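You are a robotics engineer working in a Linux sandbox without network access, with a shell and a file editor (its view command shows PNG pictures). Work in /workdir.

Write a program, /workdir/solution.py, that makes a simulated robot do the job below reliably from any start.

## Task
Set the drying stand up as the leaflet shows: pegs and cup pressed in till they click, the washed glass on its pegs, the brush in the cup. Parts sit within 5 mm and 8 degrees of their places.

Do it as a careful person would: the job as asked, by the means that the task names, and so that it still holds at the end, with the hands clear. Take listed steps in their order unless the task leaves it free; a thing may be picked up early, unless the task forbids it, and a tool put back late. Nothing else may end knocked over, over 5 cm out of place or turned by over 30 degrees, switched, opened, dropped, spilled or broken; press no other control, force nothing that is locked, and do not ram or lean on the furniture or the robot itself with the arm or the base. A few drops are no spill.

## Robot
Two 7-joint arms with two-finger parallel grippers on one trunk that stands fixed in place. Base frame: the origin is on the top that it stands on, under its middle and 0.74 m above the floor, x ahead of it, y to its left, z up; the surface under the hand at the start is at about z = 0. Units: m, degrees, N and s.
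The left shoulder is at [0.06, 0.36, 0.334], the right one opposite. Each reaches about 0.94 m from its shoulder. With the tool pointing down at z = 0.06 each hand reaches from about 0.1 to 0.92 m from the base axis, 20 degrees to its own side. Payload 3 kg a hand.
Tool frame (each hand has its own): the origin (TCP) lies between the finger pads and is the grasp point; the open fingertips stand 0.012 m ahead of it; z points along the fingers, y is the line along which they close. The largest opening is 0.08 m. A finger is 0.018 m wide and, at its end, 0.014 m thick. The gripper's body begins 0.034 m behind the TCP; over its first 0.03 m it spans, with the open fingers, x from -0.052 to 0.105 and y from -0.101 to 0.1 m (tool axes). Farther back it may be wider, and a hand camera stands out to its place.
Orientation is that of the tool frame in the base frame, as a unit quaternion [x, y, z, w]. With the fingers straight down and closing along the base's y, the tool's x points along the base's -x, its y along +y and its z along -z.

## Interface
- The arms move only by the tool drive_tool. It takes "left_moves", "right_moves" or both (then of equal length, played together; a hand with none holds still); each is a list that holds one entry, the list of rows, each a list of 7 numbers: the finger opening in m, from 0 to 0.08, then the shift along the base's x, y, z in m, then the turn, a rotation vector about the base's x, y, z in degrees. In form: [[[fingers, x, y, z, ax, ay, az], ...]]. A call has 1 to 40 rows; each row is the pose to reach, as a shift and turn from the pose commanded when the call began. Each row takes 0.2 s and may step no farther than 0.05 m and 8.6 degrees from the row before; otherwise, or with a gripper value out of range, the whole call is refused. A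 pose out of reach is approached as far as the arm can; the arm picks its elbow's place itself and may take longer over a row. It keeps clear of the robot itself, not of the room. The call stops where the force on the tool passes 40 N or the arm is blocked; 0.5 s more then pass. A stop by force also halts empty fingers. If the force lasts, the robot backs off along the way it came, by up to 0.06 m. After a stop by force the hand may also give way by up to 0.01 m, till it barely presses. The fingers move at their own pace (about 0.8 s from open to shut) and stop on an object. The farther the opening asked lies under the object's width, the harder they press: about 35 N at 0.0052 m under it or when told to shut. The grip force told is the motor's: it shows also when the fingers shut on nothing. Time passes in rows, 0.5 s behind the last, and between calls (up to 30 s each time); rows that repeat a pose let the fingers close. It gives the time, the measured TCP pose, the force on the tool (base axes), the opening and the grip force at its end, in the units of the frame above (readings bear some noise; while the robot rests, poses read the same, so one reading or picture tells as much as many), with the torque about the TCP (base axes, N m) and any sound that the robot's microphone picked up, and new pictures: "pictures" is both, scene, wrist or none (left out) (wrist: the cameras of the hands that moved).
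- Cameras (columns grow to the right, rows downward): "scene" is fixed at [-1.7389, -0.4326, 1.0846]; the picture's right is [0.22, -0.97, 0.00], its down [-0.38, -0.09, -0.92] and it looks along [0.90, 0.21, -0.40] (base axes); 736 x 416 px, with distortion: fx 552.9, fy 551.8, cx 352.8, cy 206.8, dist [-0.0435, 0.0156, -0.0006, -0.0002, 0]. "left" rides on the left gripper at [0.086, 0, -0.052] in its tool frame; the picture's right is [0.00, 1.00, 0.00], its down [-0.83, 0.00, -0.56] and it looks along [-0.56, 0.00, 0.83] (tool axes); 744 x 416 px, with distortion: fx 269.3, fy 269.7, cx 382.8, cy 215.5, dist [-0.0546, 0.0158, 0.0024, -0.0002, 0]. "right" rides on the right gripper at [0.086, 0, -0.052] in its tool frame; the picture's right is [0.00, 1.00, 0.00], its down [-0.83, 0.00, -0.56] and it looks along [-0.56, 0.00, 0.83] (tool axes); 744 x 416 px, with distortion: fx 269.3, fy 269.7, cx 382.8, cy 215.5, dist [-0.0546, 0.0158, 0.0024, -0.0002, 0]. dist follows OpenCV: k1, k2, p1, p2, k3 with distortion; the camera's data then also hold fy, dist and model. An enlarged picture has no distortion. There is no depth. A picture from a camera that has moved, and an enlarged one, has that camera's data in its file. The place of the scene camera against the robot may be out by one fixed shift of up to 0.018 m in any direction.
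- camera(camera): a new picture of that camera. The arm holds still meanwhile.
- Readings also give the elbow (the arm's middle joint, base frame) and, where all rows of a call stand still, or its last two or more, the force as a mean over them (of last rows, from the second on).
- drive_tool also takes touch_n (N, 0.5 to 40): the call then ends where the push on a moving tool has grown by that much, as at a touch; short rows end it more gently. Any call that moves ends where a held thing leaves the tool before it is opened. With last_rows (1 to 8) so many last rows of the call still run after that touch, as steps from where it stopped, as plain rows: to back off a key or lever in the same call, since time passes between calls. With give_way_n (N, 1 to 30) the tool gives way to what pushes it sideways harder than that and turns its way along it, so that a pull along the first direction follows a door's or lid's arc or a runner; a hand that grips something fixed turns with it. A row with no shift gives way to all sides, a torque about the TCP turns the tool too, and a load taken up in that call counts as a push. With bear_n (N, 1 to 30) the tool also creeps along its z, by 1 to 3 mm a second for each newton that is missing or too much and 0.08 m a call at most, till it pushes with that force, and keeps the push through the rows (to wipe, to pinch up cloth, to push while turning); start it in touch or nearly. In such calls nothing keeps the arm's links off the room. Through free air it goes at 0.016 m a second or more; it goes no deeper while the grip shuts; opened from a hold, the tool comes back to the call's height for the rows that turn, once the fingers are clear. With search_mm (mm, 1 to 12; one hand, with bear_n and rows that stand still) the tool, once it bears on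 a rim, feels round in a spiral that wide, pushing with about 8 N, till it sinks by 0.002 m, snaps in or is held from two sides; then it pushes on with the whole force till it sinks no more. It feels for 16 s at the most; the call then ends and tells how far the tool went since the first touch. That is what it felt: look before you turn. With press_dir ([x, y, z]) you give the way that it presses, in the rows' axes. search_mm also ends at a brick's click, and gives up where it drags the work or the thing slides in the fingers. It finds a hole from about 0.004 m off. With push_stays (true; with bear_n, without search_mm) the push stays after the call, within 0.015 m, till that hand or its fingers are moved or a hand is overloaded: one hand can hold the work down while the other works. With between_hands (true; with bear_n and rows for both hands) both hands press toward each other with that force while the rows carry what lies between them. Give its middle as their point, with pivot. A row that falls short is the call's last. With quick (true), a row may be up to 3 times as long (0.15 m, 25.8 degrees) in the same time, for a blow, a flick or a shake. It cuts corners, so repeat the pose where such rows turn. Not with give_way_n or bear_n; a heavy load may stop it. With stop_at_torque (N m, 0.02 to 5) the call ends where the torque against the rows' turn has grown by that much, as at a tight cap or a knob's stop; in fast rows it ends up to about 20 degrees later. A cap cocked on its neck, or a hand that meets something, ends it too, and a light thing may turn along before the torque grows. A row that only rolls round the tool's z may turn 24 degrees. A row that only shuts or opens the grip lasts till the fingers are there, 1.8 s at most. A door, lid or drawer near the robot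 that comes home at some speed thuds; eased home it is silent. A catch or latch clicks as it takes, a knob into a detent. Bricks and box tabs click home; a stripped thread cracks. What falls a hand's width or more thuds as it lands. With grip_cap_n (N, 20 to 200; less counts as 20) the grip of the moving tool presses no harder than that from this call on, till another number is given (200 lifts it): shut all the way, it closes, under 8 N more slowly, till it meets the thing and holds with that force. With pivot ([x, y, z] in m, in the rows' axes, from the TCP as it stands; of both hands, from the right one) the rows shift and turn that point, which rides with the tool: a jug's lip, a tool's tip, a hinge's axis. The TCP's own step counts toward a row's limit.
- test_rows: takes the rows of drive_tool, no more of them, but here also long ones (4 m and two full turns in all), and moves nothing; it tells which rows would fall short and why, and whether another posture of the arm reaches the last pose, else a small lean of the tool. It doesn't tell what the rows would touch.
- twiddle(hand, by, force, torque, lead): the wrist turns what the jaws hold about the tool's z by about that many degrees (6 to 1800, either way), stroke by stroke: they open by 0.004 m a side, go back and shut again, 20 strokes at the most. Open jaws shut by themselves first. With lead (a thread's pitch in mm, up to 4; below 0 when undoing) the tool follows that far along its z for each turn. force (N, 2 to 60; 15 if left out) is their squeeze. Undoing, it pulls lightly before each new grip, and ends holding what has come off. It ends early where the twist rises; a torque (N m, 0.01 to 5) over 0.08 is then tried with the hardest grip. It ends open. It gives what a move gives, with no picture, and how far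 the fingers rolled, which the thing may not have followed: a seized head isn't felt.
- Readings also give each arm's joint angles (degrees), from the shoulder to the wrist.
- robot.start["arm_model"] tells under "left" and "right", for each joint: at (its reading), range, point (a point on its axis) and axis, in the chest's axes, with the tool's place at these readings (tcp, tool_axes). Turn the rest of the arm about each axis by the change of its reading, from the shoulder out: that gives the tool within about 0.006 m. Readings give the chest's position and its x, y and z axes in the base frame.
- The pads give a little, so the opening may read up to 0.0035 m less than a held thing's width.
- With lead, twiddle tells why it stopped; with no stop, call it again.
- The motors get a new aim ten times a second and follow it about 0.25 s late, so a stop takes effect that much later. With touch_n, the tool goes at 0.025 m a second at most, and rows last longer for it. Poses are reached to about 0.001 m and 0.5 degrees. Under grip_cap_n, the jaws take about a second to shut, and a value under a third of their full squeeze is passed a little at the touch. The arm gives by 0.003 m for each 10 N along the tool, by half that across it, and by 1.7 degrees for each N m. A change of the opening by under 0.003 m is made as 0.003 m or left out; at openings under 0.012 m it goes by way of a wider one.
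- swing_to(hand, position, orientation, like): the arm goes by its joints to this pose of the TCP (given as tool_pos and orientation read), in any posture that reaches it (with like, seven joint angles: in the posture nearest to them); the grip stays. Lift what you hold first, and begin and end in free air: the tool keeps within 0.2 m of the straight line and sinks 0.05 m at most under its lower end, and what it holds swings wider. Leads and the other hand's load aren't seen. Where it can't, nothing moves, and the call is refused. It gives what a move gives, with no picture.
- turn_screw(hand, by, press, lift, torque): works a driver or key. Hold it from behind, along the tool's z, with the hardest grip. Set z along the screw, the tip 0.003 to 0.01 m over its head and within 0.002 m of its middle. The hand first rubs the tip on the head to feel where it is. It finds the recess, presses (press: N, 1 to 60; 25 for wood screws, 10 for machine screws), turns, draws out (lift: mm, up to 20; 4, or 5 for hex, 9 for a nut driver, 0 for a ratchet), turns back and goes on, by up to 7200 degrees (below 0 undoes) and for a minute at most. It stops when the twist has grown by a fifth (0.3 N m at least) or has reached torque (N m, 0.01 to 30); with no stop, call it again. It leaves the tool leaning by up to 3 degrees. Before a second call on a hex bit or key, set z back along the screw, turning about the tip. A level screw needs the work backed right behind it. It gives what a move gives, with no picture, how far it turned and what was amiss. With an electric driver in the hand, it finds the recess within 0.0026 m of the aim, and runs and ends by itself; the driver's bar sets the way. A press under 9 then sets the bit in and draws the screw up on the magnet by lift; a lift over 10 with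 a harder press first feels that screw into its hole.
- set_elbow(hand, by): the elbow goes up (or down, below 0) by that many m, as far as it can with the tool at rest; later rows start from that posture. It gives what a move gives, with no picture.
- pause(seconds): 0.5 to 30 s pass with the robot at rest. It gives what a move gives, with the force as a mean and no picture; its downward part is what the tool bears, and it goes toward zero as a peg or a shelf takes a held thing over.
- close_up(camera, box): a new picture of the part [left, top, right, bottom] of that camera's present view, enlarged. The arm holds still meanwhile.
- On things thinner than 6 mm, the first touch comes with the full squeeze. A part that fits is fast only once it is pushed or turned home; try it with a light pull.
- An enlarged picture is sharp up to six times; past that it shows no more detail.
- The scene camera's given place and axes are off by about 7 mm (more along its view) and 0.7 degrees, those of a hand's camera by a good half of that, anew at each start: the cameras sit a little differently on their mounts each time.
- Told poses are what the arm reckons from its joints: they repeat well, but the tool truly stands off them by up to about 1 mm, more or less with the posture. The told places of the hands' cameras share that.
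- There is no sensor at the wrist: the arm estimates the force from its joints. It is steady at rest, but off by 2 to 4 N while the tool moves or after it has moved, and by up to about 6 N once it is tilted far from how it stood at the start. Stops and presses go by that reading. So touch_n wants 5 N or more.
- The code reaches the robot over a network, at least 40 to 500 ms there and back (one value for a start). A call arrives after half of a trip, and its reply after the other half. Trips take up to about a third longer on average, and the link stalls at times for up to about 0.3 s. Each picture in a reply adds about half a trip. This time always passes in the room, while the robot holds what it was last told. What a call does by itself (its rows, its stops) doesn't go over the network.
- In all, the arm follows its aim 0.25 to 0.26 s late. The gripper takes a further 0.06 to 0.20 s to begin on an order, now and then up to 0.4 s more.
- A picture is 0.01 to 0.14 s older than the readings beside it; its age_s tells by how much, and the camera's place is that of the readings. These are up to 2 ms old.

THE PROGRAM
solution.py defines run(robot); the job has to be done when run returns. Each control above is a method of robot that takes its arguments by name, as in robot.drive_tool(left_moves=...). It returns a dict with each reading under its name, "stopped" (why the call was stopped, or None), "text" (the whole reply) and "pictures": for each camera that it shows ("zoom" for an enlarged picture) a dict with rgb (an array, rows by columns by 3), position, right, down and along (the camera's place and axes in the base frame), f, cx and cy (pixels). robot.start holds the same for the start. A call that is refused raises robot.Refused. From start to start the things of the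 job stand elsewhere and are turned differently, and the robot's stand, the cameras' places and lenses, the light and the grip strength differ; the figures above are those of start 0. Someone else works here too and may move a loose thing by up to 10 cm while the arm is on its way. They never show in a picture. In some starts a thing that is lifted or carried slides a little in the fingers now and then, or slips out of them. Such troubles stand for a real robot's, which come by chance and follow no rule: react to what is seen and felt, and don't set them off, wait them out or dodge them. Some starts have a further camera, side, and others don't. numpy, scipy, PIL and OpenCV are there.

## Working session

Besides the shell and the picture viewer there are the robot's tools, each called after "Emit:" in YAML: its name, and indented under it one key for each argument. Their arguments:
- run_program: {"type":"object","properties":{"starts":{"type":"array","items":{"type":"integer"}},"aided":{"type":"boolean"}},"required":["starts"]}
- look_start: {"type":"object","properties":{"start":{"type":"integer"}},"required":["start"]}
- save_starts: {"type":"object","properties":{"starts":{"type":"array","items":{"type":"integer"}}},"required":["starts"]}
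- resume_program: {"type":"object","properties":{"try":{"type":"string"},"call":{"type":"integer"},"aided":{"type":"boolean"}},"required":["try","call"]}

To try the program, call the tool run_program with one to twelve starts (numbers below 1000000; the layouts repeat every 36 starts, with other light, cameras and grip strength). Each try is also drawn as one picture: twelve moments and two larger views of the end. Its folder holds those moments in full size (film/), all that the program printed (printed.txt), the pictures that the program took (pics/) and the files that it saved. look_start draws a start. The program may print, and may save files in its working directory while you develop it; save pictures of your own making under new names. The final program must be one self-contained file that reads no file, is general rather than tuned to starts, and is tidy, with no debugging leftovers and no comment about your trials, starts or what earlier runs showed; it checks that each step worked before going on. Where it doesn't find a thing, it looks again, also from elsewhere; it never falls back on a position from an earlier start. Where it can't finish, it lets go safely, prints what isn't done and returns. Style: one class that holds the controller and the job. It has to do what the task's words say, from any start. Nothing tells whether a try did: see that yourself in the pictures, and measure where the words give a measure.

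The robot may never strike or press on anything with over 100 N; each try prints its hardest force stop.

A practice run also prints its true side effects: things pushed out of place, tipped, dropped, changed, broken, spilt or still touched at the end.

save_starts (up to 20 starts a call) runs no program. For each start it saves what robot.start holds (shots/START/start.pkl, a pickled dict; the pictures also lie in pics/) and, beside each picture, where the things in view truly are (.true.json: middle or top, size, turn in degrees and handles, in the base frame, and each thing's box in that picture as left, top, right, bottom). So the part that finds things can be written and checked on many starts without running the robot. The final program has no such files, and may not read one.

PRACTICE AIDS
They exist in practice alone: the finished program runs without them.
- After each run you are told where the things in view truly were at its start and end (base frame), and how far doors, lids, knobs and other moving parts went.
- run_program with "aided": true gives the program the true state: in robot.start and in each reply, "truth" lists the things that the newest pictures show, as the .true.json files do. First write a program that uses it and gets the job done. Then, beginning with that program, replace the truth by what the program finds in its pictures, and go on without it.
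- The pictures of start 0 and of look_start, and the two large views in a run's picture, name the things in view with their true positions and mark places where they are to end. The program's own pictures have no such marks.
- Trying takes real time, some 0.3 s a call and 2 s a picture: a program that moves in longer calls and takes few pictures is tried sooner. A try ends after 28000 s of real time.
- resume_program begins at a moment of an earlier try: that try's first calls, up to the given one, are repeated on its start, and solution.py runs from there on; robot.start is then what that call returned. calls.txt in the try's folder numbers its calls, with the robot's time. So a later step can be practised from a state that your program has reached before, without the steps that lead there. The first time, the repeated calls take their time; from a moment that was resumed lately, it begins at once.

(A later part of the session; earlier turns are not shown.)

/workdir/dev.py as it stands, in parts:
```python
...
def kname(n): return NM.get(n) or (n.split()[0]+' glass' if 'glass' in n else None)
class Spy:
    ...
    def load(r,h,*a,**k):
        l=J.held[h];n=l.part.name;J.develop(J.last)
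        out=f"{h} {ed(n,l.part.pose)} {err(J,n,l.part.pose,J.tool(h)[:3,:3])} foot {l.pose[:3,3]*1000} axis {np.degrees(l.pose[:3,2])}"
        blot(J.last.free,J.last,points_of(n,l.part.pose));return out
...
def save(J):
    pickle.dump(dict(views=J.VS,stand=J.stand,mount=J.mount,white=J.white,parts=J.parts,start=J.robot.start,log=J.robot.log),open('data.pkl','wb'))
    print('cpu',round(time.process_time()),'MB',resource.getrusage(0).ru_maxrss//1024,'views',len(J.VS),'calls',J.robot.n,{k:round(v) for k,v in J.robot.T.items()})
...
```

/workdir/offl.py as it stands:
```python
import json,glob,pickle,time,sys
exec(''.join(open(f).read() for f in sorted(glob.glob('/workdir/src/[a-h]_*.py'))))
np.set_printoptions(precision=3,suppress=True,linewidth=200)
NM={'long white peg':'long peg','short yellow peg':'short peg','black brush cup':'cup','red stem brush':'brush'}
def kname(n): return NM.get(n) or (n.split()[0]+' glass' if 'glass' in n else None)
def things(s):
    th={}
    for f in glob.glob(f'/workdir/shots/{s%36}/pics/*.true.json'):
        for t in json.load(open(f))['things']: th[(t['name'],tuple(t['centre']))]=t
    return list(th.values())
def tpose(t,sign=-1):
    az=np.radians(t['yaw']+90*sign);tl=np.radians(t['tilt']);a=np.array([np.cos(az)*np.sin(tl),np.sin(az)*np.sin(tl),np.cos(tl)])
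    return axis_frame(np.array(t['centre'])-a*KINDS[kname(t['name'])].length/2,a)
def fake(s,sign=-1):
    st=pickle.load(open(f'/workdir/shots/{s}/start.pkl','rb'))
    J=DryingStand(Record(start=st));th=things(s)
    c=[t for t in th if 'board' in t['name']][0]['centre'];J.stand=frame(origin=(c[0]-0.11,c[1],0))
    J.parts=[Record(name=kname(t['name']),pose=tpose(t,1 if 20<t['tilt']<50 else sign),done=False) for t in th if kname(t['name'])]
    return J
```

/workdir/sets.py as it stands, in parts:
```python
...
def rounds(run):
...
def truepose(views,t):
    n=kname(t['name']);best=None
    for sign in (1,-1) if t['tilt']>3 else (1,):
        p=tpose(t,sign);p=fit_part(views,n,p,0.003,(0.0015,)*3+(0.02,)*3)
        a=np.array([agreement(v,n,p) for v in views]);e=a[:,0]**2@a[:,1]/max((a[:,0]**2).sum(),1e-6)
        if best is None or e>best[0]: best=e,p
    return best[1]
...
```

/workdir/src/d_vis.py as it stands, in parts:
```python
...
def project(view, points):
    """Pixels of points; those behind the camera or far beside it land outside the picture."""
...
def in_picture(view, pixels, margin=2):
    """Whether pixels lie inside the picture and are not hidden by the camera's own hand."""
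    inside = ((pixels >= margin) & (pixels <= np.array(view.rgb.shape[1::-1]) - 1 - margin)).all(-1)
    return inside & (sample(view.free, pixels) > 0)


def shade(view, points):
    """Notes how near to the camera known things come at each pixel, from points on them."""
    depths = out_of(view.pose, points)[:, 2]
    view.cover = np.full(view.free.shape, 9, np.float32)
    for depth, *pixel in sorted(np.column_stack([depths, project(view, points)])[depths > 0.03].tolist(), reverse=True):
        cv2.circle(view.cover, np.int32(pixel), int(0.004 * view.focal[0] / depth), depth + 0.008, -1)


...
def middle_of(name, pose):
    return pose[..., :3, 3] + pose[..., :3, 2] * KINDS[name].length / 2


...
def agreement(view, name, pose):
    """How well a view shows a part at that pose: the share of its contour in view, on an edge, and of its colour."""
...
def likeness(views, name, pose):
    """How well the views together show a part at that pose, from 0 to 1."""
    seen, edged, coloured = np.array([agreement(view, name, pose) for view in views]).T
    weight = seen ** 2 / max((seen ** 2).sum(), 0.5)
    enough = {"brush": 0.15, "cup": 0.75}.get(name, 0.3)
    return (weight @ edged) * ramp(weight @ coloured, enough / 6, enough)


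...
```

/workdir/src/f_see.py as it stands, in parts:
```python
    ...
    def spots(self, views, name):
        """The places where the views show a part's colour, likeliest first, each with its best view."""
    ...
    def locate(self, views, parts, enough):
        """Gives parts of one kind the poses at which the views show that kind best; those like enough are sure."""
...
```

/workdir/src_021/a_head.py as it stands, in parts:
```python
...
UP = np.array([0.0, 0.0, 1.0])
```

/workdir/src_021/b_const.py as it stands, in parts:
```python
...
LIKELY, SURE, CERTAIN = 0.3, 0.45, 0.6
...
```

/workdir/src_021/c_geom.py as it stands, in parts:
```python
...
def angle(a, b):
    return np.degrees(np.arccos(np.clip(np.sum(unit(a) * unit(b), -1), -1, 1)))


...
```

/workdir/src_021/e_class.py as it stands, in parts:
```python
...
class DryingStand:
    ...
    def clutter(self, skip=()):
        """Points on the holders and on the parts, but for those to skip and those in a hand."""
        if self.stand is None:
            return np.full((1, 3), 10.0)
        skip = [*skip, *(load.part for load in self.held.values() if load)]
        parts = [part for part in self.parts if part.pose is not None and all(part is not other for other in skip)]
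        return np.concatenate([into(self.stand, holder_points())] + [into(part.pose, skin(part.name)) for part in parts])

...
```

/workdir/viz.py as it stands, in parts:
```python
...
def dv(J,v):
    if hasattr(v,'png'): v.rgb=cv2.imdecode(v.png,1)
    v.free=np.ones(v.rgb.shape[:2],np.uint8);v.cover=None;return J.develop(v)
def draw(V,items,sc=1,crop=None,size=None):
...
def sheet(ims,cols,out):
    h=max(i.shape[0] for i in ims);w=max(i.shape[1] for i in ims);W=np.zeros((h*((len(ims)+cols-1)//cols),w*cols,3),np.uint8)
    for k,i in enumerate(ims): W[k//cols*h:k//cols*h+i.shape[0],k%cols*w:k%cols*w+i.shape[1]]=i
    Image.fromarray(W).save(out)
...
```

```bash
cd /workdir && cat src/g_job.py; cat dev.py ex7.py
```

```text
    def check_load(self, hand, about=()):
        """Measures how the held part sits in the fingers; a part that has slid calls for a new plan."""
        load, tool = self.held[hand], self.tool(hand)
        name, expected = load.part.name, tool @ load.pose
        view = self.look(hand, np.vstack([points_of(name, expected), *about]))
        pose = fit_part([view], name, expected, 0.003, (0.001,) * 3 + (0.015,) * 3)
        if agreement(view, name, pose)[1] < PLAIN:
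            pads = tool @ frame(origin=PAD_MIDDLE * UP)
            lean, x, z = combinations((-14, -7, 0, 7, 14), (-0.004, 0, 0.004), (-0.005, 0, 0.004, 0.008))
            slid = pads @ frame(turn(1, lean), np.column_stack([x, 0 * x, z])) @ np.linalg.inv(pads) @ expected
            fits = [fit_part([view], name, guess, 0.003, (0.002, 0.001, 0.002, 0.015, 0.05, 0.015), tool[:3, :3]) for guess in slid]
            pose = max([pose] + fits, key=lambda fit: agreement(view, name, fit)[1] + 0.05 * (fit is pose) - 3 * apart(name, fit, expected))
        if agreement(view, name, pose)[1] < EDGED:
            raise Setback(f"the {name} is not seen in the {hand} hand")
        load.pose, load.part.pose = np.linalg.inv(tool) @ pose, pose
        if apart(name, pose, expected) > 0.004:
            raise Setback(f"the {name} has slid in the {hand} hand")
        blot(view.free, view, points_of(name, pose))
        return view

    def sight(self, view, name, place):
        """The pose at which a part is home, as a view shows its socket or the part that is to carry it."""
        support = place.support
        if support:
            shade(view, self.clutter([support]))
            pose = fit_part([view], support.name, support.pose, 0.004, (0.0015, 0.0015, 0.0004, 0.03, 0.03, 0.03))
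            return pose @ frame(origin=(SEATS[name] - SEATS[support.name]) * UP)
        rings = into(self.stand, SOCKETS)
        for socket in np.argsort(np.linalg.norm(rings - rings[place.socket], axis=1)):
            middle = None if socket in self.filled else ring_middle(view, rings[socket], 0.005)
            if middle is not None:
                return moved(place.pose, middle - rings[socket])
        return place.pose

    # ----- Handling -----

    def close_on(self, hand, part, goal, shift, grip):
        """Comes in to the goal from the shifted pose and shuts the fingers on the part there."""
        opening = self.opening[hand]
        self.drive(hand, moved(goal, shift))
        self.drive(hand, goal, touch_n=7)
        if self.distance_to(hand, goal) < 0.003:
            self.drive(hand, opening=0, rest=3, grip_cap_n=20 if "glass" in part.name else 200)
            if -0.0045 < self.width(hand) - grip.width < 0.002:
                short = out_of(self.tool(hand), goal[None, :3, 3])[0] * (1, 0, 1)
                self.held[hand] = Record(part=part, pose=moved(np.linalg.inv(grip.pose), short), width=grip.width,
                                         tries=0 if grip.skew else TRIES)
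                return
            self.drive(hand, opening=opening)
        self.tried += [(hand, goal)] * 2
        if not self.held[other_hand(hand)]:
            self.doubt(part)
        self.drive(hand, moved(goal, shift))
        raise Setback(f"the {hand} hand did not get hold of the {part.name}")

    def let_go(self, hand, opening, shift):
        """Opens the fingers and takes the hand away."""
        load, self.held[hand] = self.held[hand], None
        load.part.pose = self.tool(hand) @ load.pose
        self.drive(hand, opening=opening)
        self.drive(hand, moved(self.tool(hand), shift), step=0.015)

    def take(self, stance, part):
        """Picks a part up from where it rests, once a look from near by has shown that it is still there."""
        hand = stance.hand
        self.drive(hand, opening=stance.opening)
        self.go(hand, stance.over)
        pose = self.review(self.look(hand), part)
        goal, planned, part.pose = pose @ np.linalg.inv(part.pose) @ stance.pose, part.pose, pose
        if apart(part.name, pose, planned) > 0.006:
            raise Setback(f"the {part.name} lies otherwise than it seemed")
        self.close_on(hand, part, goal, stance.shift, stance.grip)
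        self.drive(hand, moved(goal, stance.shift), step=0.012)

    def hand_over(self, giver, meeting):
        """Passes a part to the other hand, which takes it by a grip that puts it in."""
        taker, load = other_hand(giver), self.held[giver]
        part = load.part
        self.go(giver, meeting.give)
        self.check_load(giver)
        self.drive(taker, opening=meeting.grip.width + SPARE)
        self.travel(taker, meeting.over)
        view = self.look(taker, points_of(part.name, part.pose))
        pose = fit_part([view], part.name, part.pose, 0.004, (0.002,) * 3 + (0.03,) * 3)
        if self.width(giver) < EMPTY or not shows(view, part.name, pose) or apart(part.name, pose, part.pose) > 0.005:
            raise Setback(f"the {part.name} has moved in the {giver} hand")
        self.close_on(taker, part, pose @ meeting.grip.pose, 0.06 * pose[:3, 2], meeting.grip)
        self.let_go(giver, load.width + SPARE, -0.09 * self.tool(giver)[:3, 2])

    def aim(self, hand, home, height):
        """The tool pose that has the held part in line with its home, that far above it."""
        pose = self.tool(hand) @ self.held[hand].pose
        spin = Rotation.align_vectors([home[:3, 2]], [pose[:3, 2]])[0].as_matrix()
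        return frame(spin @ pose[:3, :3], home[:3, 3] + height * home[:3, 2]) @ np.linalg.inv(self.held[hand].pose)

    def is_home(self, hand, home):
        return (self.tool(hand) @ self.held[hand].pose)[2, 3] < home[2, 3] + 0.004

    def press_in(self, hand, home):
        """Presses the held part into its socket and tells whether it is fast: it clicked, or it holds a light pull."""
        self.drive(hand, rest=3, bear_n=30, search_mm=4, press_dir=(-UP).tolist())
        if "snap" in self.now["text"] or "click" in self.now["text"].partition("heard")[2]:
            return True
        self.drive(hand, moved(self.tool(hand), 0.012 * UP), touch_n=7)
        return self.is_home(hand, home)

    def slip_on(self, hand, home):
        """Lowers the held part onto its peg or into the cup, feeling round if it catches, and tells whether it is down."""
        self.drive(hand, self.aim(hand, home, -0.004), touch_n=5)
        if not self.is_home(hand, home):
            self.drive(hand, rest=3, bear_n=8, search_mm=4, press_dir=(-home[:3, 2]).tolist())
        return self.is_home(hand, home)

    def put(self, stance, place):
        """Brings the held part over its place, puts it in, lets go and looks whether it sits there."""
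        hand, part = stance.hand, self.held[stance.hand].part
        self.go(hand, stance.over)
        about = points_of(place.support.name, place.support.pose) if place.support else into(self.stand, SOCKETS[[place.socket]])
        home = self.sight(self.check_load(hand, about), part.name, place)
        try:
            self.drive(hand, self.aim(hand, home, place.entry + 0.005), touch_n=7)
            self.check_load(hand)
            self.drive(hand, self.aim(hand, home, place.entry + 0.003), touch_n=7)
            if not (self.slip_on if place.support else self.press_in)(hand, home):
                raise Setback(f"the {part.name} does not go in")
        except Setback:
            self.drive(hand, moved(self.tool(hand), (stance.pose[2, 3] + place.rise - self.tool(hand)[2, 3]) * UP), touch_n=20)
            raise
        self.let_go(hand, stance.opening, stance.shift)
        seen = self.sits(part, home, self.look(hand, points_of(part.name, home)))
        if not (seen or self.sits(part, home, self.view_from(hand, home[:3, 3], 0.22, (-60, -20, 20, 60), (30,), (90, 135, 225, 270)))):
            self.doubt(part)
            raise Setback(f"the {part.name} does not sit in its place")
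        part.done, self.filled[place.socket] = True, part

    def sits(self, part, home, view):
        """Whether a view shows the part at its home."""
        if view is None:
            return False
        shade(view, self.clutter([part]))
        part.pose = fit_part([view], part.name, home, 0.004, (0.002, 0.002, 0.0005, 0.04, 0.04, 0.04))
        return shows(view, part.name, part.pose) and apart(part.name, part.pose, home) < 0.005

    def set_down(self, hand, place=None):
        """Puts the held part down on a free spot."""
        stance, part = self.plan_rest(hand, place), self.held[hand].part
        if stance is None:
            raise Setback(f"there is no spot for the {part.name}")
        self.go(hand, stance.over)
        self.drive(hand, moved(stance.pose, 0.012 * unit(stance.shift)), touch_n=7)
        self.drive(hand, moved(self.tool(hand), -0.018 * UP), touch_n=5)
        self.let_go(hand, stance.opening, stance.shift)
        self.doubt(part)

    # ----- The job -----

    def place(self, name, socket):
        """Where a part belongs, what carries it there, and how far above its place it begins to go in."""
        support = self.filled.get(socket)
        entry = (SEATS[support.name] + KINDS[support.name].length if support else 0) - SEATS[name]
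        return Record(pose=self.stand @ frame(origin=SOCKETS[socket] + SEATS[name] * UP), socket=socket,
                      support=support, entry=entry, rise=entry + (0.033 if support else 0.047))

    def fetch(self, name, place):
        """Picks up the loose part of that kind that is easiest to get to its place, or else to move to a better spot."""
        loose = [part for part in self.parts if part.name == name and not part.done]
        if not self.surveyed or not any(part.sure for part in loose):
            self.survey()
        loose = [part for part in loose if part.sure]
        offers = [(stance.cost, stance, part) for part in loose if (stance := self.plan_take(part, place))]
        if all(cost > DETOUR for cost, _, _ in offers):
            offers += [(stance.cost + DETOUR, stance, part) for part in loose if (stance := self.plan_lift(part))]
        if not offers:
            for part in loose:
                self.doubt(part)
            raise Setback(f"the {name} is out of reach" if loose else f"the {name} was not found")
        self.take(*min(offers, key=lambda offer: offer[0])[1:])

    def advance(self, name, place):
        """Does what comes next in getting a part to its place."""
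        hand = next((hand for hand in HANDS if self.held[hand]), None)
        if hand is None:
            return self.fetch(name, place)
        load, grip = self.held[hand], self.grip_of(hand)
        if load.tries > 0:
            if stance := self.plan_put(hand, load.part, place, [grip]):
                return self.put(stance, place)
            if meeting := self.plan_handover(hand, load.part, place, grip):
                return self.hand_over(hand, meeting)
        return self.set_down(hand, place)

    def regroup(self):
        """After a setback, finds out whether the hands still have what they held."""
        self.now = self.robot.pause(seconds=1.0)
        for hand, load in self.held.items():
            if load and self.width(hand) < EMPTY:
                pose, self.held[hand] = self.tool(hand) @ load.pose, None
                if not self.held[other_hand(hand)]:
                    load.part.pose = moved(pose, -self.height_of(load.part.name, pose) * UP)
                    self.doubt(load.part)
            elif load:
                load.tries -= 1

    def step(self, name, socket):
        """Gets a part of that kind to its place, trying anew after each setback."""
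        place, trouble = self.place(name, socket), Setback(f"the {name} did not get to its place")
        self.tried = []
        for _ in range(ROUNDS):
            try:
                self.advance(name, place)
            except Setback as setback:
                trouble = setback
                self.regroup()
            if self.filled.get(socket) is not place.support:
                return
        raise trouble

    def get_ready(self):
        for hand in HANDS:
            self.drive(hand, opening=0.014)
        self.travel("right", PARKED)
        self.survey(self.calibrate(self.find_stand()))

    def clear_hand(self, hand):
        """Puts down what a hand still holds, if need be right where it is, and parks the arm."""
        for attempt in range(4):
            try:
                if self.held[hand] and attempt < 2:
                    self.set_down(hand)
                elif self.held[hand]:
                    self.drive(hand, moved(self.tool(hand), -self.tool(hand)[2, 3] * UP), touch_n=5)
                    self.let_go(hand, self.held[hand].width + SPARE, 0.08 * UP)
                return self.travel(hand, PARKED)
            except Setback:
                self.regroup()
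        print(f"The {hand} arm could not be parked.")

    def work(self):
        left = list(STEPS)
        try:
            self.get_ready()
            while left:
                self.step(*left[0])
                left.pop(0)
        except Setback as setback:
            print(f"Stopped, as {setback}. Not in place: {', '.join(name for name, _ in left)}.")
        for hand in sorted(HANDS, key=lambda hand: self.tool(hand)[2, 3]):
            self.clear_hand(hand)


import pickle,time,resource,traceback,re as _re
np.set_printoptions(precision=1,suppress=True,linewidth=200)
NM={'long white peg':'long peg','short yellow peg':'short peg','black brush cup':'cup','red stem brush':'brush'}
def kname(n): return NM.get(n) or (n.split()[0]+' glass' if 'glass' in n else None)
class Spy:
    def __init__(s,robot): s.r=robot;s.start=robot.start;s.Refused=robot.Refused;s.n=0;s.truth=robot.start.get('truth');s.verbose=False;s.seen=[];s.T={};s.log=[]
    def __getattr__(s,k):
        f=getattr(s.r,k)
        def g(**a):
            s.n+=1;t=time.time()
            try: r=f(**a)
            except s.Refused as e: print(f'   [{s.n}] REFUSED {k} {e}',np.array(a.get('like',[])),flush=True);s.log.append((s.n,k,a,None));raise
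            s.log.append((s.n,k,a,{k:v for k,v in r.items() if k not in('pictures','text')}))
            s.T[k]=s.T.get(k,0)+time.time()-t
            if r.get('truth'): s.truth=r['truth'];s.seen=s.seen[-200:]+r['truth']
            h='left' if 'left_moves' in a else 'right' if 'right_moves' in a else a.get('hand')
            opts={k:v for k,v in a.items() if k not in('left_moves','right_moves','position','orientation','like','hand')}
            extra=[l for l in r['text'].split('\n') if not _re.match(r'(left|right|time_s|chest|truth|head pan)',l)]
            if k=='drive_tool' and ('bear_n' in opts or 'rest' in opts or r['stopped']) or (h and r['stopped']) or s.verbose or any('heard' in l for l in extra):
                print(f"   [{s.n}] {k[:5]} {h} {list(opts.values())[:2]}",*([np.array(r[h+'_tool_pos'])*1000,'F',r[h+'_ft_force'],'w',r[h+'_gripper_width'],r[h+'_grip_force']] if h else []),_re.sub(r'; the commanded.*|stopped in row \d+ \(\w+ hand\): |the force on the tool changed by as much as was asked','',' | '.join(extra))[:300],flush=True)
            return r
        return g
def err(J,name,pose,axes=np.eye(3)):
    ts=[t for t in J.robot.truth or [] if kname(t['name'])==name]
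    if not ts or pose is None: return 'no truth'
    m=middle_of(name,pose);t=min(ts,key=lambda t:np.linalg.norm(m-t['centre']))
    return f"err {(m-t['centre'])@axes*1000} tilt {angle(pose[:3,2],UP):.1f}/{t['tilt']}"
def dev(robot):
    J=DryingStand(Spy(robot));J.VS=[];look=J.look
    def spy(*a,**k):
        v=look(*a,**k);J.last=v
        r=Record(**{k:x for k,x in vars(v).items() if k in('hand','told','dist','focal','middle','bodies')})
        r.png=cv2.imencode('.png',v.rgb)[1];r.truth=J.robot.truth;r.call=J.robot.n;r.held={h:l and (l.part.name,l.pose,l.width) for h,l in J.held.items()}
        r.parts=[(p.name,p.pose,p.done) for p in J.parts];r.stand=J.stand;r.caller=traceback.extract_stack()[-2].name
        J.VS.append(r);return v
    J.look=spy
    def wrap(name,before=None,after=None,err=False):
        f=getattr(J,name)
        def g(*a,**k):
            t=time.process_time()
            if before: print(f'[{J.robot.n}]',name,before(*a,**k),flush=True)
            try: r=f(*a,**k)
            except Setback as e:
                if err: print(f'[{J.robot.n}]  SETBACK',e,flush=True)
                raise
            if after and (x:=after(r,*a,**k)) is not None: print(f'[{J.robot.n}]  ',name,x,flush=True)
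            return r
        setattr(J,name,g)
    def lean(p): return round(np.degrees(np.arctan2(-p[0,2],-p[2,2])))
    def ed(n,p): return f"e{agreement(J.last,n,p)[1]:.2f}"
    def load(r,h,*a,**k):
        l=J.held[h];n=l.part.name;J.develop(J.last)
        out=f"{h} {ed(n,l.part.pose)} {err(J,n,l.part.pose,J.tool(h)[:3,:3])} foot {l.pose[:3,3]*1000} axis {np.degrees(l.pose[:3,2])}"
        blot(J.last.free,J.last,points_of(n,l.part.pose));return out
    def desc(st): return f"{st.hand} {'P' if abs(st.grip.pose[2,1])>0.9 else ''} final={getattr(st,'final','LIFT')} w={st.grip.width} h={st.grip.pose[2,3]:.3f} lean={lean(st.grip.pose)} skew={st.grip.skew} cost={st.cost:.1f} open={st.opening:.3f} shift={st.shift*1000}"
    wrap('check_load',after=load)
    wrap('step',before=lambda n,s:f'===== {n} {s} cpu {time.process_time():.0f} real {time.time()-T0:.0f}')
    wrap('advance',err=True)
    wrap('take',before=lambda st,p:f"{desc(st)} at {p.pose[:3,3]*1000}")
    wrap('close_on',before=lambda h,p,*a:f"{h} {ed(p.name,p.pose)} {err(J,p.name,p.pose)}")
    wrap('hand_over',before=lambda *a:'')
    wrap('set_down',before=lambda *a:'')
    wrap('survey',before=lambda *a:'',after=lambda *a:' '.join(f"{p.name[:3]}:{err(J,p.name,p.pose)[4:]};" for p in J.parts if not p.done and (p.pose is None or bad(J,p))))
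    wrap('locate',after=lambda r,v,ps,e:f"{ps[0].name} unsure {[None if p.pose is None else round(float(likeness(v,p.name,p.pose)),2) for p in ps if not p.sure]}" if any(not p.sure for p in ps) else None)
    wrap('doubt',before=lambda p:p.name)
    wrap('sight',after=lambda r,v,n,pl:f"{(r-pl.pose)[:3,3]*1000} axis {np.degrees(r[:2,2])}")
    wrap('put',before=lambda st,pl:f'{st.hand} cost {st.cost:.1f}')
    wrap('sits',after=lambda r,p,home,v:f"{r} {ed(p.name,p.pose)} apart {apart(p.name,p.pose,home)*1000:.1f} {err(J,p.name,p.pose)}")
    return J
def bad(J,p):
    ts=[t for t in J.robot.seen if kname(t['name'])==p.name]
    return ts and min(np.linalg.norm(middle_of(p.name,p.pose)-t['centre']) for t in ts)>0.004
T0=time.time()
def save(J):
    pickle.dump(dict(views=J.VS,stand=J.stand,mount=J.mount,white=J.white,parts=J.parts,start=J.robot.start,log=J.robot.log),open('data.pkl','wb'))
    print('cpu',round(time.process_time()),'MB',resource.getrusage(0).ru_maxrss//1024,'views',len(J.VS),'calls',J.robot.n,{k:round(v) for k,v in J.robot.T.items()})
def restore(robot,path):
    D=pickle.load(open(path,'rb'));robot.start['pictures']=D['start']['pictures'];now=robot.start
    robot.start=D['start'];J=dev(robot);J.now=now;robot.start=now
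    J.stand,J.mount,J.white,J.parts=D['stand'],D['mount'],D['white'],D['parts']
    for p in J.parts:
        if p.done: J.filled[int(np.linalg.norm(into(J.stand,SOCKETS)-p.pose[:3,3],axis=1).argmin())]=p
    for h in HANDS: J.opening[h]=round(J.width(h),3)
    return J
def terms(self,hand,joints,other_joints):
    other = other_hand(hand)
    balls, radii = arm_balls(link_frames(hand, joints));links = len(ARM_BALLS);arm = balls[:, 8:links]
    other_balls, other_radii = arm_balls(link_frames(other, other_joints))
    fixed = np.concatenate([MAST_BALLS] + [FOOT_BALLS + np.r_[ARM_FOOT[h], 0] for h in HANDS])
    return 1000*np.array([ball_gap(balls[:, 8:], radii[8:], fixed[:, :3], fixed[:, 3]),
            ball_gap(arm, radii[8:links], other_balls, other_radii),
            ball_gap(balls[:, links:], radii[links:], other_balls[:links], other_radii[:links]),
            ball_gap(balls[:, FOREARM + 2:], radii[FOREARM + 2:], balls[:, :10], radii[:10]),
            ball_gap(balls[:, links:], radii[links:], balls[:, 14:FOREARM + 3], radii[14:FOREARM + 3])]).T
def run(robot):
    import sys
    out,sys.stdout=sys.stdout,open('log.txt','w')
    J=dev(robot)
    try: J.work()
    finally:
        save(J);sys.stdout.close();sys.stdout=out;L=open('log.txt').read()
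        print('done',sum(p.done for p in J.parts),'setbacks',L.count('SETBACK'),*[l for l in L.split('\n') if l.startswith(('Stopped','The '))])
```

```bash
cd /workdir && ls runs | tail -30; grep -n -A40 "===== purple" runs/021_start13/log.txt | cut -c1-260 | head -60; cat lg.py tr.py
```

```text
015_start2
016_start0
016_start1
017_start1
017_start2
017_start4
018_start0
018_start2
018_start26
018_start3
018_start30
018_start4
019_start1
019_start26
019_start3
019_start9
020_start0
020_start14
020_start20
020_start24
020_start27
020_start30
021_start10
021_start11
021_start12
021_start13
021_start5
021_start6
021_start7
021_start8
111:[294] step ===== purple glass 4 cpu 92 real 904
112-[294] take right  final=True w=0.015 h=0.043 lean=15 skew=0 cost=0.5 open=0.031 shift=[ 0.1  0.3 65. ] at [ 558.4 -417.1   15.1]
113-[298] close_on right e0.51 err [-1.2  0.8  2.4] tilt 21.1/0
114-[302] put right cost 1.2
115-[305]  SETBACK the purple glass has slid in the right hand
116-[306] put right cost 1.5
117-[308]   check_load right e0.94 err [ 3.8  0.2 -2. ] tilt 0.2/8 foot [-1.6  0.2 42.1] axis [  1.2  -0.  -57.3]
118-[308]   sight [ 0.3  0.2 -0.2] axis [-0.2 -0.1]
119-[310]   check_load right e0.96 err [ 4.5  0.1 -1.8] tilt 0.2/9 foot [-1.1 -0.1 42.1] axis [  1.    0.1 -57.3]
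120-   [312] drive right [5] [320.6 -98.6  93.7] F [1.5, -1.1, -0.1] w 0.0136 17.8 
121-   [313] drive right [8, 4] [ 320.7 -101.9   85.9] F [0.1, 5.3, 6.8] w 0.0136 18.4 the right tool went since the first touch: [-0.0002, -0.0039, -0.0053]
122-[316]   sits True e0.81 apart 2.2 err [-0.8 -0.  -2.2] tilt 0.8/3
123-[316] step ===== pink glass 5 cpu 98 real 1029
124-[316] take left  final=True w=0.0145 h=0.040 lean=-15 skew=0 cost=1.6 open=0.030 shift=[-0.  0. 65.] at [ 220.5 -289.5   11. ]
125-[322] close_on left e0.82 err [-0.6  0.1 -0.5] tilt 0.1/0
126-[326] put left cost 1.1
127-[329]   check_load left e0.83 err [ 0.3 -0.   0.1] tilt 0.1/0 foot [ 9.5 -0.1 38.4] axis [-14.9   0.1 -55.3]
128-[329]   sight [-0.3 -0.1 -0.2] axis [-0.2  0.1]
129-[331]   check_load left e0.89 err [0.7 0.1 0. ] tilt 0.2/0 foot [10.   0.1 38.5] axis [-14.8   0.1 -55.3]
130-   [333] drive left [5] [ 320.  -174.    80.1] F [-2.1, 0.9, 0.9] w 0.0133 18.5 
131-[336]   sits True e0.93 apart 0.7 err [-0.8 -1.   0.3] tilt 0.2/0
132-cpu 101 MB 342 views 71 calls 339 {'drive_tool': 507, 'swing_to': 312, 'camera': 32, 'close_up': 62, 'pause': 6}
import pickle,sys,numpy as np,types
np.set_printoptions(precision=1,suppress=True,linewidth=220)
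D=pickle.load(open(f'runs/{sys.argv[1]}/data.pkl','rb'))
for a in sys.argv[2:]:
  lo,hi=map(int,a.split('-'))
  for n,k,a,r in D['log']:
    if lo<=n<=hi:
        h='left' if 'left_moves' in a else 'right' if 'right_moves' in a else a.get('hand') or a.get('camera')
        o=np.array(a[h+'_moves'][0][-1])[:4]*1000 if k=='drive_tool' else ''
        if r is None: print(n,k,h,'REFUSED');continue
        if h and k in('drive_tool','swing_to'): print(n,k[:5],h[0],o,a.get('touch_n',''),np.array(r[h+'_tool_pos'])*1000,'F',r[h+'_ft_force'],'w',r[h+'_gripper_width'],r[h+'_grip_force'],np.array(r[h+'_joint angles']).round().astype(int),(r['stopped'] or '')[:110])
        else: print(n,k,h)
import pickle,sys,numpy as np
D=pickle.load(open(f'runs/{sys.argv[1]}/data.pkl','rb'));key=sys.argv[2];near=np.array(eval(sys.argv[3]));last=None
for v in D['views']:
    for t in v.truth or []:
        if key in t['name'] and np.linalg.norm(np.array(t['centre'][:2])-near)<0.02:
            s=(t['centre'],t['tilt'])
            if s!=last: print(v.call,s,end=' | ');last=s
```

```bash
cd /workdir && cat t_f2.py; cat sets.py; cat state.py; python - <<'E'
import json,glob,collections
T=collections.defaultdict(list)
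for s in range(36):
    seen={}
    for f in glob.glob(f'shots/{s}/pics/*.true.json'):
        d=json.load(open(f))
        for t in (d if isinstance(d,list) else d.get('things',[])):
            if 'glass' in t['name']: seen[t['name']]=t
    for n,t in seen.items(): T[n].append((round(t.get('tilt',-1)),s))
for n in T: print(n,sorted(T[n]))
E
```

```text
from sets import *
import os
np.set_printoptions(precision=0,suppress=True)
only=os.environ.get('K','')
for run in sys.argv[1:]:
    J,rs=rounds(run)
    for g,ts in rs[:4]:
        for G in ([g] if len(g)<=12 else [g[:-12],g[-12:]]):
            V=[dv(J,v) for v in G];out=[];t0=time.time()
            J.parts=[Record(name=n,pose=p,done=d,sure=True) for n,p,d in G[-1].parts if d]
            for v in V: shade(v,J.clutter())
            S={};settle=DryingStand.settle
            def spy(*a):
                r=settle(J,*a);S[id(r.pose)]=r.score,r;return r
            J.settle=spy
            for n in KINDS:
                T=[t for t in ts if kname(t['name'])==n]
                if not T or only and n[:3] not in only: continue
                P=[Record(name=n,pose=None,done=False,sure=False) for t in T];J.locate(V,P,SURE)
                for P_ in P:
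                    p=P_.pose
                    if p is None: out.append(f'{n[:3]}MISSING');continue
                    t=min(T,key=lambda t:np.linalg.norm(middle_of(n,p)-t['centre']));e=np.linalg.norm(middle_of(n,p)-t['centre'])*1000;a=abs(angle(p[:3,2],UP)-t['tilt'])
                    out.append(f'{n[:3]}{S[id(p)][0]*100:.0f}'+(f'!!{e:.0f}mm{a:.0f}d' if e>3.5 or a>6 else ''))
            print(run[2:].replace('_start',':'),G[0].call,len(G),f'{time.time()-t0:.0f}s',*out,flush=True)
            for v in V: v.tone=v.rgb=v.free=v.ground=v.cue=v.cover=None
from viz import *
import itertools
def rounds(run):
    "groups of consecutive survey views with the true loose parts"
    J,VS=load(run);out=[]
    for key,g in itertools.groupby(VS,key=lambda v:v.caller=='view_from'):
        g=list(g)
        if not key: continue
        th={}
        for v in g:
            for t in v.truth or []:
                if kname(t['name']): th[(t['name'],tuple(np.round(t['centre'],2)))]=t
        ts=[]
        for t in list(th.values())[::-1]:
            if all(t['name']!=u['name'] or np.linalg.norm(np.subtract(t['centre'],u['centre']))>0.005 for u in ts) and np.linalg.norm(into(J.stand,SOCKETS)[:,:2]-t['centre'][:2],axis=1).min()>0.008: ts.append(t)
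        out.append((g,ts))
    return J,out
def truepose(views,t):
    n=kname(t['name']);best=None
    for sign in (1,-1) if t['tilt']>3 else (1,):
        p=tpose(t,sign);p=fit_part(views,n,p,0.003,(0.0015,)*3+(0.02,)*3)
        a=np.array([agreement(v,n,p) for v in views]);e=a[:,0]**2@a[:,1]/max((a[:,0]**2).sum(),1e-6)
        if best is None or e>best[0]: best=e,p
    return best[1]
RUNS=[r.split('/')[-2] for r in sorted(glob.glob('/workdir/runs/0[1-9]*/data.pkl'))]
from viz import *
def joints_of(hand,F):
    prev=frame(origin=ARM_FOOT[hand]);q=[]
    for i,(a,d,al) in enumerate(LINKS):
        m=turn(0,al).T@prev[:3,:3].T@F[i][:3,:3];q.append(np.degrees(np.arctan2(m[1,0],m[0,0])));prev=F[i]
    j=(np.array(q)-JOINT_ZERO)*JOINT_SIGN[hand];return (j-JOINT_LOW+4)%360+JOINT_LOW-4
def setq(J,h,q):
    T=link_frames(h,q)[7];J.now[h+'_joint angles']=list(q);J.now[h+'_tool_pos']=T[:3,3];J.now[h+'_orientation']=Rotation.from_matrix(T[:3,:3]).as_quat()
def at(run,call):
    J,VS=load(run);v=[v for v in VS if v.call<=call][-1];J.now=dict(J.now)
    J.parts=[Record(name=n,pose=p,done=d,sure=True) for n,p,d in v.parts]
    for p in J.parts:
        if p.done: J.filled[int(np.linalg.norm(into(J.stand,SOCKETS)[:,:2]-p.pose[:2,3],axis=1).argmin())]=p
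    for h in HANDS:
        setq(J,h,joints_of(h,v.bodies[h][0]));J.opening[h]=v.bodies[h][2];J.now[h+'_gripper_width']=v.bodies[h][2]
        if v.held[h]:
            n,pose,w=v.held[h];c=[p for p in J.parts if p.name==n and not p.done];J.opening[h]=0
            J.held[h]=Record(part=c[0] if len(c)==1 else min(c,key=lambda p:np.linalg.norm(p.pose[:3,3]-J.tool(h)[:3,3])),pose=pose,width=w,tries=3)
    return J,v
green glass downstem [(0, 0), (0, 1), (0, 2), (0, 3), (0, 4), (0, 5), (0, 6), (0, 7), (0, 8), (0, 9), (0, 10), (0, 11), (0, 12), (0, 13), (0, 14), (0, 15), (0, 16), (0, 17), (0, 18), (0, 19), (0, 20), (0, 21), (0, 22), (0, 23), (0, 24), (0, 25), (0, 26), (0, 27), (0, 28), (0, 29), (0, 30), (0, 31), (0, 32), (0, 33), (0, 34), (0, 35)]
blue glass mouth tube [(0, 0), (0, 1), (0, 2), (0, 3), (0, 4), (0, 5), (0, 7), (0, 8), (0, 9), (0, 10), (0, 11), (0, 12), (0, 13), (0, 14), (0, 15), (0, 16), (0, 17), (0, 18), (0, 19), (0, 20), (0, 21), (0, 22), (0, 23), (0, 24), (0, 25), (0, 26), (0, 27), (0, 28), (0, 29), (0, 31), (0, 32), (0, 33), (0, 34), (0, 35), (95, 30)]
orange glass bowl [(0, 0), (0, 1), (0, 2), (0, 3), (0, 4), (0, 5), (0, 6), (0, 7), (0, 8), (0, 9), (0, 10), (0, 11), (0, 12), (0, 13), (0, 14), (0, 15), (0, 16), (0, 17), (0, 18), (0, 19), (0, 20), (0, 21), (0, 23), (0, 25), (0, 26), (0, 29), (0, 30), (0, 31), (0, 32), (0, 33), (0, 35), (90, 22), (90, 24), (90, 27), (103, 34)]
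purple glass reducer [(0, 0), (0, 3), (0, 4), (0, 5), (0, 6), (0, 7), (0, 8), (0, 9), (0, 10), (0, 13), (0, 14), (0, 15), (0, 16), (0, 17), (0, 18), (0, 19), (0, 20), (0, 21), (0, 22), (0, 23), (0, 24), (0, 25), (0, 26), (0, 27), (0, 28), (0, 30), (0, 31), (0, 32), (0, 34), (0, 35), (90, 1), (90, 2), (90, 11), (90, 12), (90, 29)]
pink glass bowl [(0, 0), (0, 1), (0, 2), (0, 3), (0, 4), (0, 5), (0, 8), (0, 9), (0, 10), (0, 11), (0, 12), (0, 13), (0, 14), (0, 15), (0, 16), (0, 17), (0, 18), (0, 19), (0, 20), (0, 21), (0, 22), (0, 23), (0, 25), (0, 27), (0, 28), (0, 29), (0, 31), (0, 32), (0, 33), (0, 34), (25, 35), (29, 7), (30, 30), (106, 6), (106, 24), (106, 26)]
```

```bash
cd /workdir && cat > st1.py <<'E'
import re,glob,sys,numpy as np,collections
R=collections.defaultdict(list)
for f in sorted(sum([glob.glob(f'runs/{p}*/log.txt') for p in sys.argv[1:]],[])):
    name=None;prev=''
    for l in open(f):
        if m:=re.search(r'===== (.*) \d cpu',l): name=m[1]
        if re.search(r'\] (take|hand_over)',l): prev=l.split()[1]
        if m:=re.search(r'\[(\d+)\] close_on (\w+) e([\d.]+) err \[(.*)\] tilt ([\d.]+)/(\d+)',l):
            e=np.linalg.norm([float(x) for x in m[4].split()]);R[name,prev].append((float(m[3]),e,abs(float(m[5])-float(m[6])),f.split('/')[1][1:].replace('_start',':')+'@'+m[1]))
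for k,v in sorted(R.items()):
    a=np.array([x[:3] for x in v]);print(k,len(v),'e',np.percentile(a[:,0],[0,10,50]).round(2),'err',np.percentile(a[:,1],[50,90,100]).round(1),'tilt',np.percentile(a[:,2],[50,90,100]).round(1),[f'{x[3]} e{x[0]} {x[1]:.1f}mm {x[2]:.0f}d' for x in v if x[0]<0.6 or x[1]>2.5 or x[2]>4])
E
python st1.py 019 020 021; cat t_rev.py; cat viz.py | head -60
```

```text
('blue glass', 'hand_over') 2 e [0.73 0.74 0.76] err [1.1 1.3 1.3] tilt [0.7 1.  1.1] []
('blue glass', 'take') 16 e [0.64 0.69 0.75] err [0.8 1.7 1.9] tilt [0.1 0.4 1.2] []
('brush', 'take') 14 e [0.71 0.75 0.82] err [1.  1.5 1.8] tilt [0.1 0.1 0.1] []
('cup', 'hand_over') 11 e [0.29 0.4  0.71] err [0.9 1.4 1.8] tilt [0.3 0.7 0.8] ['20:0@113 e0.44 1.0mm 1d', '20:20@134 e0.4 1.4mm 0d', '20:30@104 e0.29 1.8mm 0d', '21:12@111 e0.51 1.1mm 0d']
('cup', 'take') 14 e [0.61 0.73 0.84] err [0.7 1.  1.1] tilt [0.5 1.4 1.5] []
('green glass', 'take') 15 e [0.55 0.63 0.73] err [ 0.9  1.6 47.9] tilt [ 0.1  0.2 89.5] ['21:12@214 e0.55 47.9mm 90d']
('long peg', 'hand_over') 28 e [0.34 0.44 0.66] err [1.1 1.5 1.8] tilt [0.2 1.1 2.2] ['20:0@82 e0.35 0.5mm 0d', '20:20@102 e0.58 0.6mm 0d', '20:27@41 e0.45 1.4mm 0d', '20:30@73 e0.43 0.5mm 0d', '21:10@104 e0.49 1.4mm 0d', '21:11@73 e0.44 1.3mm 0d', '21:12@42 e0.5 1.6mm 0d', '21:12@79 e0.45 1.2mm 2d', '21:13@46 e0.57 1.5mm 1d', '21:6@45 e0.34 1.3mm 1d', '21:6@77 e0.45 0.4mm 0d', '21:7@70 e0.54 0.6mm 0d']
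('long peg', 'take') 28 e [0.63 0.66 0.84] err [0.8 1.6 2.2] tilt [0.2 1.3 3.3] []
('orange glass', 'hand_over') 2 e [0.76 0.77 0.79] err [3.2 5.5 6. ] tilt [ 5.  9. 10.] ['20:24@301 e0.76 6.0mm 10d']
('orange glass', 'take') 15 e [0.56 0.58 0.65] err [0.8 1.6 1.8] tilt [0.  0.2 2.9] ['20:0@278 e0.58 1.8mm 0d', '20:24@286 e0.59 1.8mm 3d', '21:7@328 e0.56 0.6mm 0d']
('pink glass', 'hand_over') 2 e [0.84 0.84 0.86] err [0.9 1.  1. ] tilt [0.4 0.7 0.8] []
('pink glass', 'take') 15 e [0.56 0.69 0.78] err [0.9 1.7 2.3] tilt [0.1 0.4 0.9] ['20:20@379 e0.56 2.3mm 0d']
('purple glass', 'hand_over') 3 e [0.53 0.55 0.62] err [1.  3.1 3.7] tilt [0.6 5.6 6.8] ['20:27@309 e0.65 3.7mm 7d', '21:12@317 e0.53 0.2mm 0d']
('purple glass', 'take') 16 e [0.51 0.62 0.72] err [0.6 2.2 2.8] tilt [ 0.1  2.4 21.1] ['21:13@298 e0.51 2.8mm 21d']
('short peg', 'hand_over') 31 e [0.35 0.48 0.75] err [0.8 1.1 1.8] tilt [0.3 1.  8.2] ['20:0@145 e0.41 1.1mm 0d', '20:0@205 e0.53 1.0mm 0d', '20:20@164 e0.51 0.9mm 1d', '20:30@177 e0.35 1.8mm 1d', '20:30@277 e0.48 0.6mm 1d', '21:10@226 e0.52 1.0mm 0d', '21:13@161 e0.54 0.9mm 0d', '21:5@130 e0.54 0.5mm 0d', '21:8@201 e0.36 1.3mm 8d']
('short peg', 'take') 49 e [0.72 0.82 0.91] err [0.8 1.2 2.7] tilt [0.3 0.9 1.5] ['21:5@170 e0.95 2.7mm 0d']
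from sets import *
np.set_printoptions(precision=0,suppress=True)
for run in sys.argv[1:]:
    J,VS=load(run);out=[]
    for i,v in enumerate(VS):
        if v.caller!='take': continue
        dv(J,v);J.parts=[Record(name=n,pose=p,done=d,sure=p is not None) for n,p,d in v.parts];T=v.bodies[v.hand][1]
        part=min([p for p in J.parts if p.sure and not p.done],key=lambda p:np.linalg.norm((core_of(p.name,p.pose)-T[:3,3])[:2]))
        J.surveyed=True;n=part.name
        def te(p):
            ts=[t for t in v.truth if kname(t['name'])==p[0]]
            if not ts: return 'none'
            t=min(ts,key=lambda t:np.linalg.norm(middle_of(*p)-t['centre']));e=(middle_of(*p)-t['centre'])*1000;a=abs(angle(p[1][:3,2],UP)-t['tilt'])
            return f'{e}{a:.0f}d' if np.linalg.norm(e)>2.2 or a>2.5 else ''
        try:
            pose=J.review(v,part);a=agreement(v,n,pose);out.append(f"{n[:3]}{a[1]*100:.0f}{'' if a[0]>0.8 else f'/s{a[0]*100:.0f}'}{te((n,pose))}"+(f' moved{apart(n,pose,part.pose)*1000:.0f}' if apart(n,pose,part.pose)>0.005 else ''))
        except Setback: out.append(f'**{v.call} {n[:3]} gone:{[p.name[:3]+te((p.name,p.pose)) for p in J.parts if p.pose is not None and not p.sure]}')
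        v.tone=v.rgb=v.free=v.ground=v.cue=v.cover=None
    print(run[2:].replace('_start',':'),*out,flush=True)
from offl import *
from PIL import Image
def load(run):
    D=pickle.load(open(sorted(glob.glob(f'/workdir/runs/{run}*/data.pkl'),key=len)[0],'rb'))
    J=DryingStand(Record(start=D['start']));J.stand,J.mount,J.white,J.parts=D['stand'],D['mount'],D['white'],D['parts']
    return J,D['views']
def dv(J,v):
    if hasattr(v,'png'): v.rgb=cv2.imdecode(v.png,1)
    v.free=np.ones(v.rgb.shape[:2],np.uint8);v.cover=None;return J.develop(v)
def draw(V,items,sc=1,crop=None,size=None):
    im=cv2.resize(V.rgb,None,fx=sc,fy=sc,interpolation=cv2.INTER_CUBIC);allp=[]
    for name,pose,col in items:
        if pose is None: continue
        p,o,ok=contour(V,name,pose,0.002)
        px=(project(V,p[ok])+0.5)*sc-0.5;allp.append(px)
        for q in px: cv2.circle(im,tuple(np.int32(np.clip(q,-9999,9999)*16)),12,col,-1,cv2.LINE_AA,4)
    if crop:
        a=np.concatenate(allp);c=(a.min(0)+a.max(0))/2;r=max(np.ptp(a,axis=0))/2*crop+4
        im=cv2.warpAffine(im,np.array([[1,0,r-c[0]],[0,1,r-c[1]]])*size/2/r,(size,size),flags=cv2.INTER_AREA if size<2*r else cv2.INTER_LINEAR)
    return im
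def sheet(ims,cols,out):
    h=max(i.shape[0] for i in ims);w=max(i.shape[1] for i in ims);W=np.zeros((h*((len(ims)+cols-1)//cols),w*cols,3),np.uint8)
    for k,i in enumerate(ims): W[k//cols*h:k//cols*h+i.shape[0],k%cols*w:k%cols*w+i.shape[1]]=i
    Image.fromarray(W).save(out)
if __name__=='__main__':
    J,VS=load(sys.argv[1]);ims=[]
    for c in sys.argv[2:]:
        i=[k for k,v in enumerate(VS) if v.call==int(c)][0];v=dv(J,VS[i])
        parts=VS[i+1].parts if i+1<len(VS) else [(p.name,p.pose,p.done) for p in J.parts]
        im=draw(v,[(n,p,(255,0,255)) for n,p,d in parts])
        im=cv2.resize(im,(int(im.shape[1]*300/im.shape[0]),300),interpolation=cv2.INTER_AREA) if len(sys.argv)>6 else im
        cv2.putText(im,f'{c} {v.caller}',(5,18),0,0.6,(255,255,0),2);ims.append(im)
    sheet(ims,3 if len(ims)>4 else 2 if len(ims)>1 else 1,'tmp/v.png')
```

```bash
cd /workdir && nproc && free -g | head -2 && cat offl.py | head -30; export OPENBLAS_NUM_THREADS=1; (K=gre,pur python t_f2.py 021_start11 & K=gre,pur python t_f2.py 021_start12 & K=gre,pur python t_f2.py 021_start13; wait)
```

```text
2
               total        used        free      shared  buff/cache   available
Mem:               3           0           3           0           0           3
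import json,glob,pickle,time,sys
exec(''.join(open(f).read() for f in sorted(glob.glob('/workdir/src/[a-h]_*.py'))))
np.set_printoptions(precision=3,suppress=True,linewidth=200)
NM={'long white peg':'long peg','short yellow peg':'short peg','black brush cup':'cup','red stem brush':'brush'}
def kname(n): return NM.get(n) or (n.split()[0]+' glass' if 'glass' in n else None)
def things(s):
    th={}
    for f in glob.glob(f'/workdir/shots/{s%36}/pics/*.true.json'):
        for t in json.load(open(f))['things']: th[(t['name'],tuple(t['centre']))]=t
    return list(th.values())
def tpose(t,sign=-1):
    az=np.radians(t['yaw']+90*sign);tl=np.radians(t['tilt']);a=np.array([np.cos(az)*np.sin(tl),np.sin(az)*np.sin(tl),np.cos(tl)])
    return axis_frame(np.array(t['centre'])-a*KINDS[kname(t['name'])].length/2,a)
def fake(s,sign=-1):
    st=pickle.load(open(f'/workdir/shots/{s}/start.pkl','rb'))
    J=DryingStand(Record(start=st));th=things(s)
    c=[t for t in th if 'board' in t['name']][0]['centre'];J.stand=frame(origin=(c[0]-0.11,c[1],0))
    J.parts=[Record(name=kname(t['name']),pose=tpose(t,1 if 20<t['tilt']<50 else sign),done=False) for t in th if kname(t['name'])]
    return J
1:12 5 11 3s gre61!!48mm92d pur78
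1:13 5 11 4s gre79 pur85!!3mm21d
1:12 223 3 2s gre74 pur78
1:11 5 11 5s gre47!!28mm81d pur79
1:11 98 3 0s greMISSING purMISSING
1:11 197 3 0s greMISSING purMISSING
1:11 238 3 1s gre79 pur75
```

```bash
cd /workdir && cat > t_u.py <<'E'
from sets import *
run,key=sys.argv[1:3]
J,rs=rounds(run);g,ts=rs[0];V=[dv(J,v) for v in g];J.parts=[]
for v in V: shade(v,J.clutter())
n=key+' glass';t=[t for t in ts if kname(t['name'])==n][0];T=tpose(t)
P=Record(name=n,pose=None,done=False,sure=False);J.locate(V,[P],SURE)
S=[v for v in V if in_picture(v,project(v,middle_of(n,T)))]
T=truepose(S,t);print('true',likeness(S,n,T),[agreement(v,n,T).round(2) for v in S]);print('found',likeness(S,n,P.pose),[agreement(v,n,P.pose).round(2) for v in S],angle(P.pose[:3,2],UP))
print([ (p.round(3),v.call) for p,v in islice(J.spots(V,n),4)],t['centre'])
ims=[]
for v in S: ims+=[draw(v,[(n,T,(0,255,0)),(n,P.pose,(255,0,255))],4,1.3,300),]
sheet(ims,4,f'tmp/{sys.argv[3]}.png')
E
export OPENBLAS_NUM_THREADS=1; python t_u.py 021_start13 purple a; python t_u.py 021_start12 green b;python t_u.py 021_start11 green c; python -c "
from PIL import Image
I=[Image.open(f'tmp/{c}.png') for c in 'abc'];W=Image.new('RGB',(1200,sum(i.height for i in I)));y=0
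for i in I: W.paste(i,(0,y));y+=i.height
W.save('tmp/v.png')"
```

```text
true 0.7907956730354093 [array([1.  , 0.79, 0.52])]
found 0.8373572642350499 [array([1.  , 0.84, 0.87])] 21.209271134416785
[(array([ 0.548, -0.414,  0.022]), 23), (array([ 0.581, -0.426,  0.022]), 23)] [0.551, -0.416, 0.036]
true 0.4518478720326659 [array([0.54, 0.78, 0.93])]
found 0.6099950658100022 [array([0.61, 0.82, 0.93])] 92.3996231808994
[(array([ 0.529, -0.187,  0.022]), 25), (array([ 0.565, -0.193,  0.022]), 25), (array([ 0.541, -0.22 ,  0.022]), 25)] [0.53, -0.188, 0.057]Traceback (most recent call last):
  File "/workdir/t_u.py", line 8, in <module>
    T=truepose(S,t);print('true',likeness(S,n,T),[agreement(v,n,T).round(2) for v in S]);print('found',likeness(S,n,P.pose),[agreement(v,n,P.pose).round(2) for v in S],angle(P.pose[:3,2],UP))
  File "/workdir/sets.py", line 22, in truepose
    a=np.array([agreement(v,n,p) for v in views]);e=a[:,0]**2@a[:,1]/max((a[:,0]**2).sum(),1e-6)
                                                    ~^^^^^
IndexError: too many indices for array: array is 1-dimensional, but 2 were indexed
```

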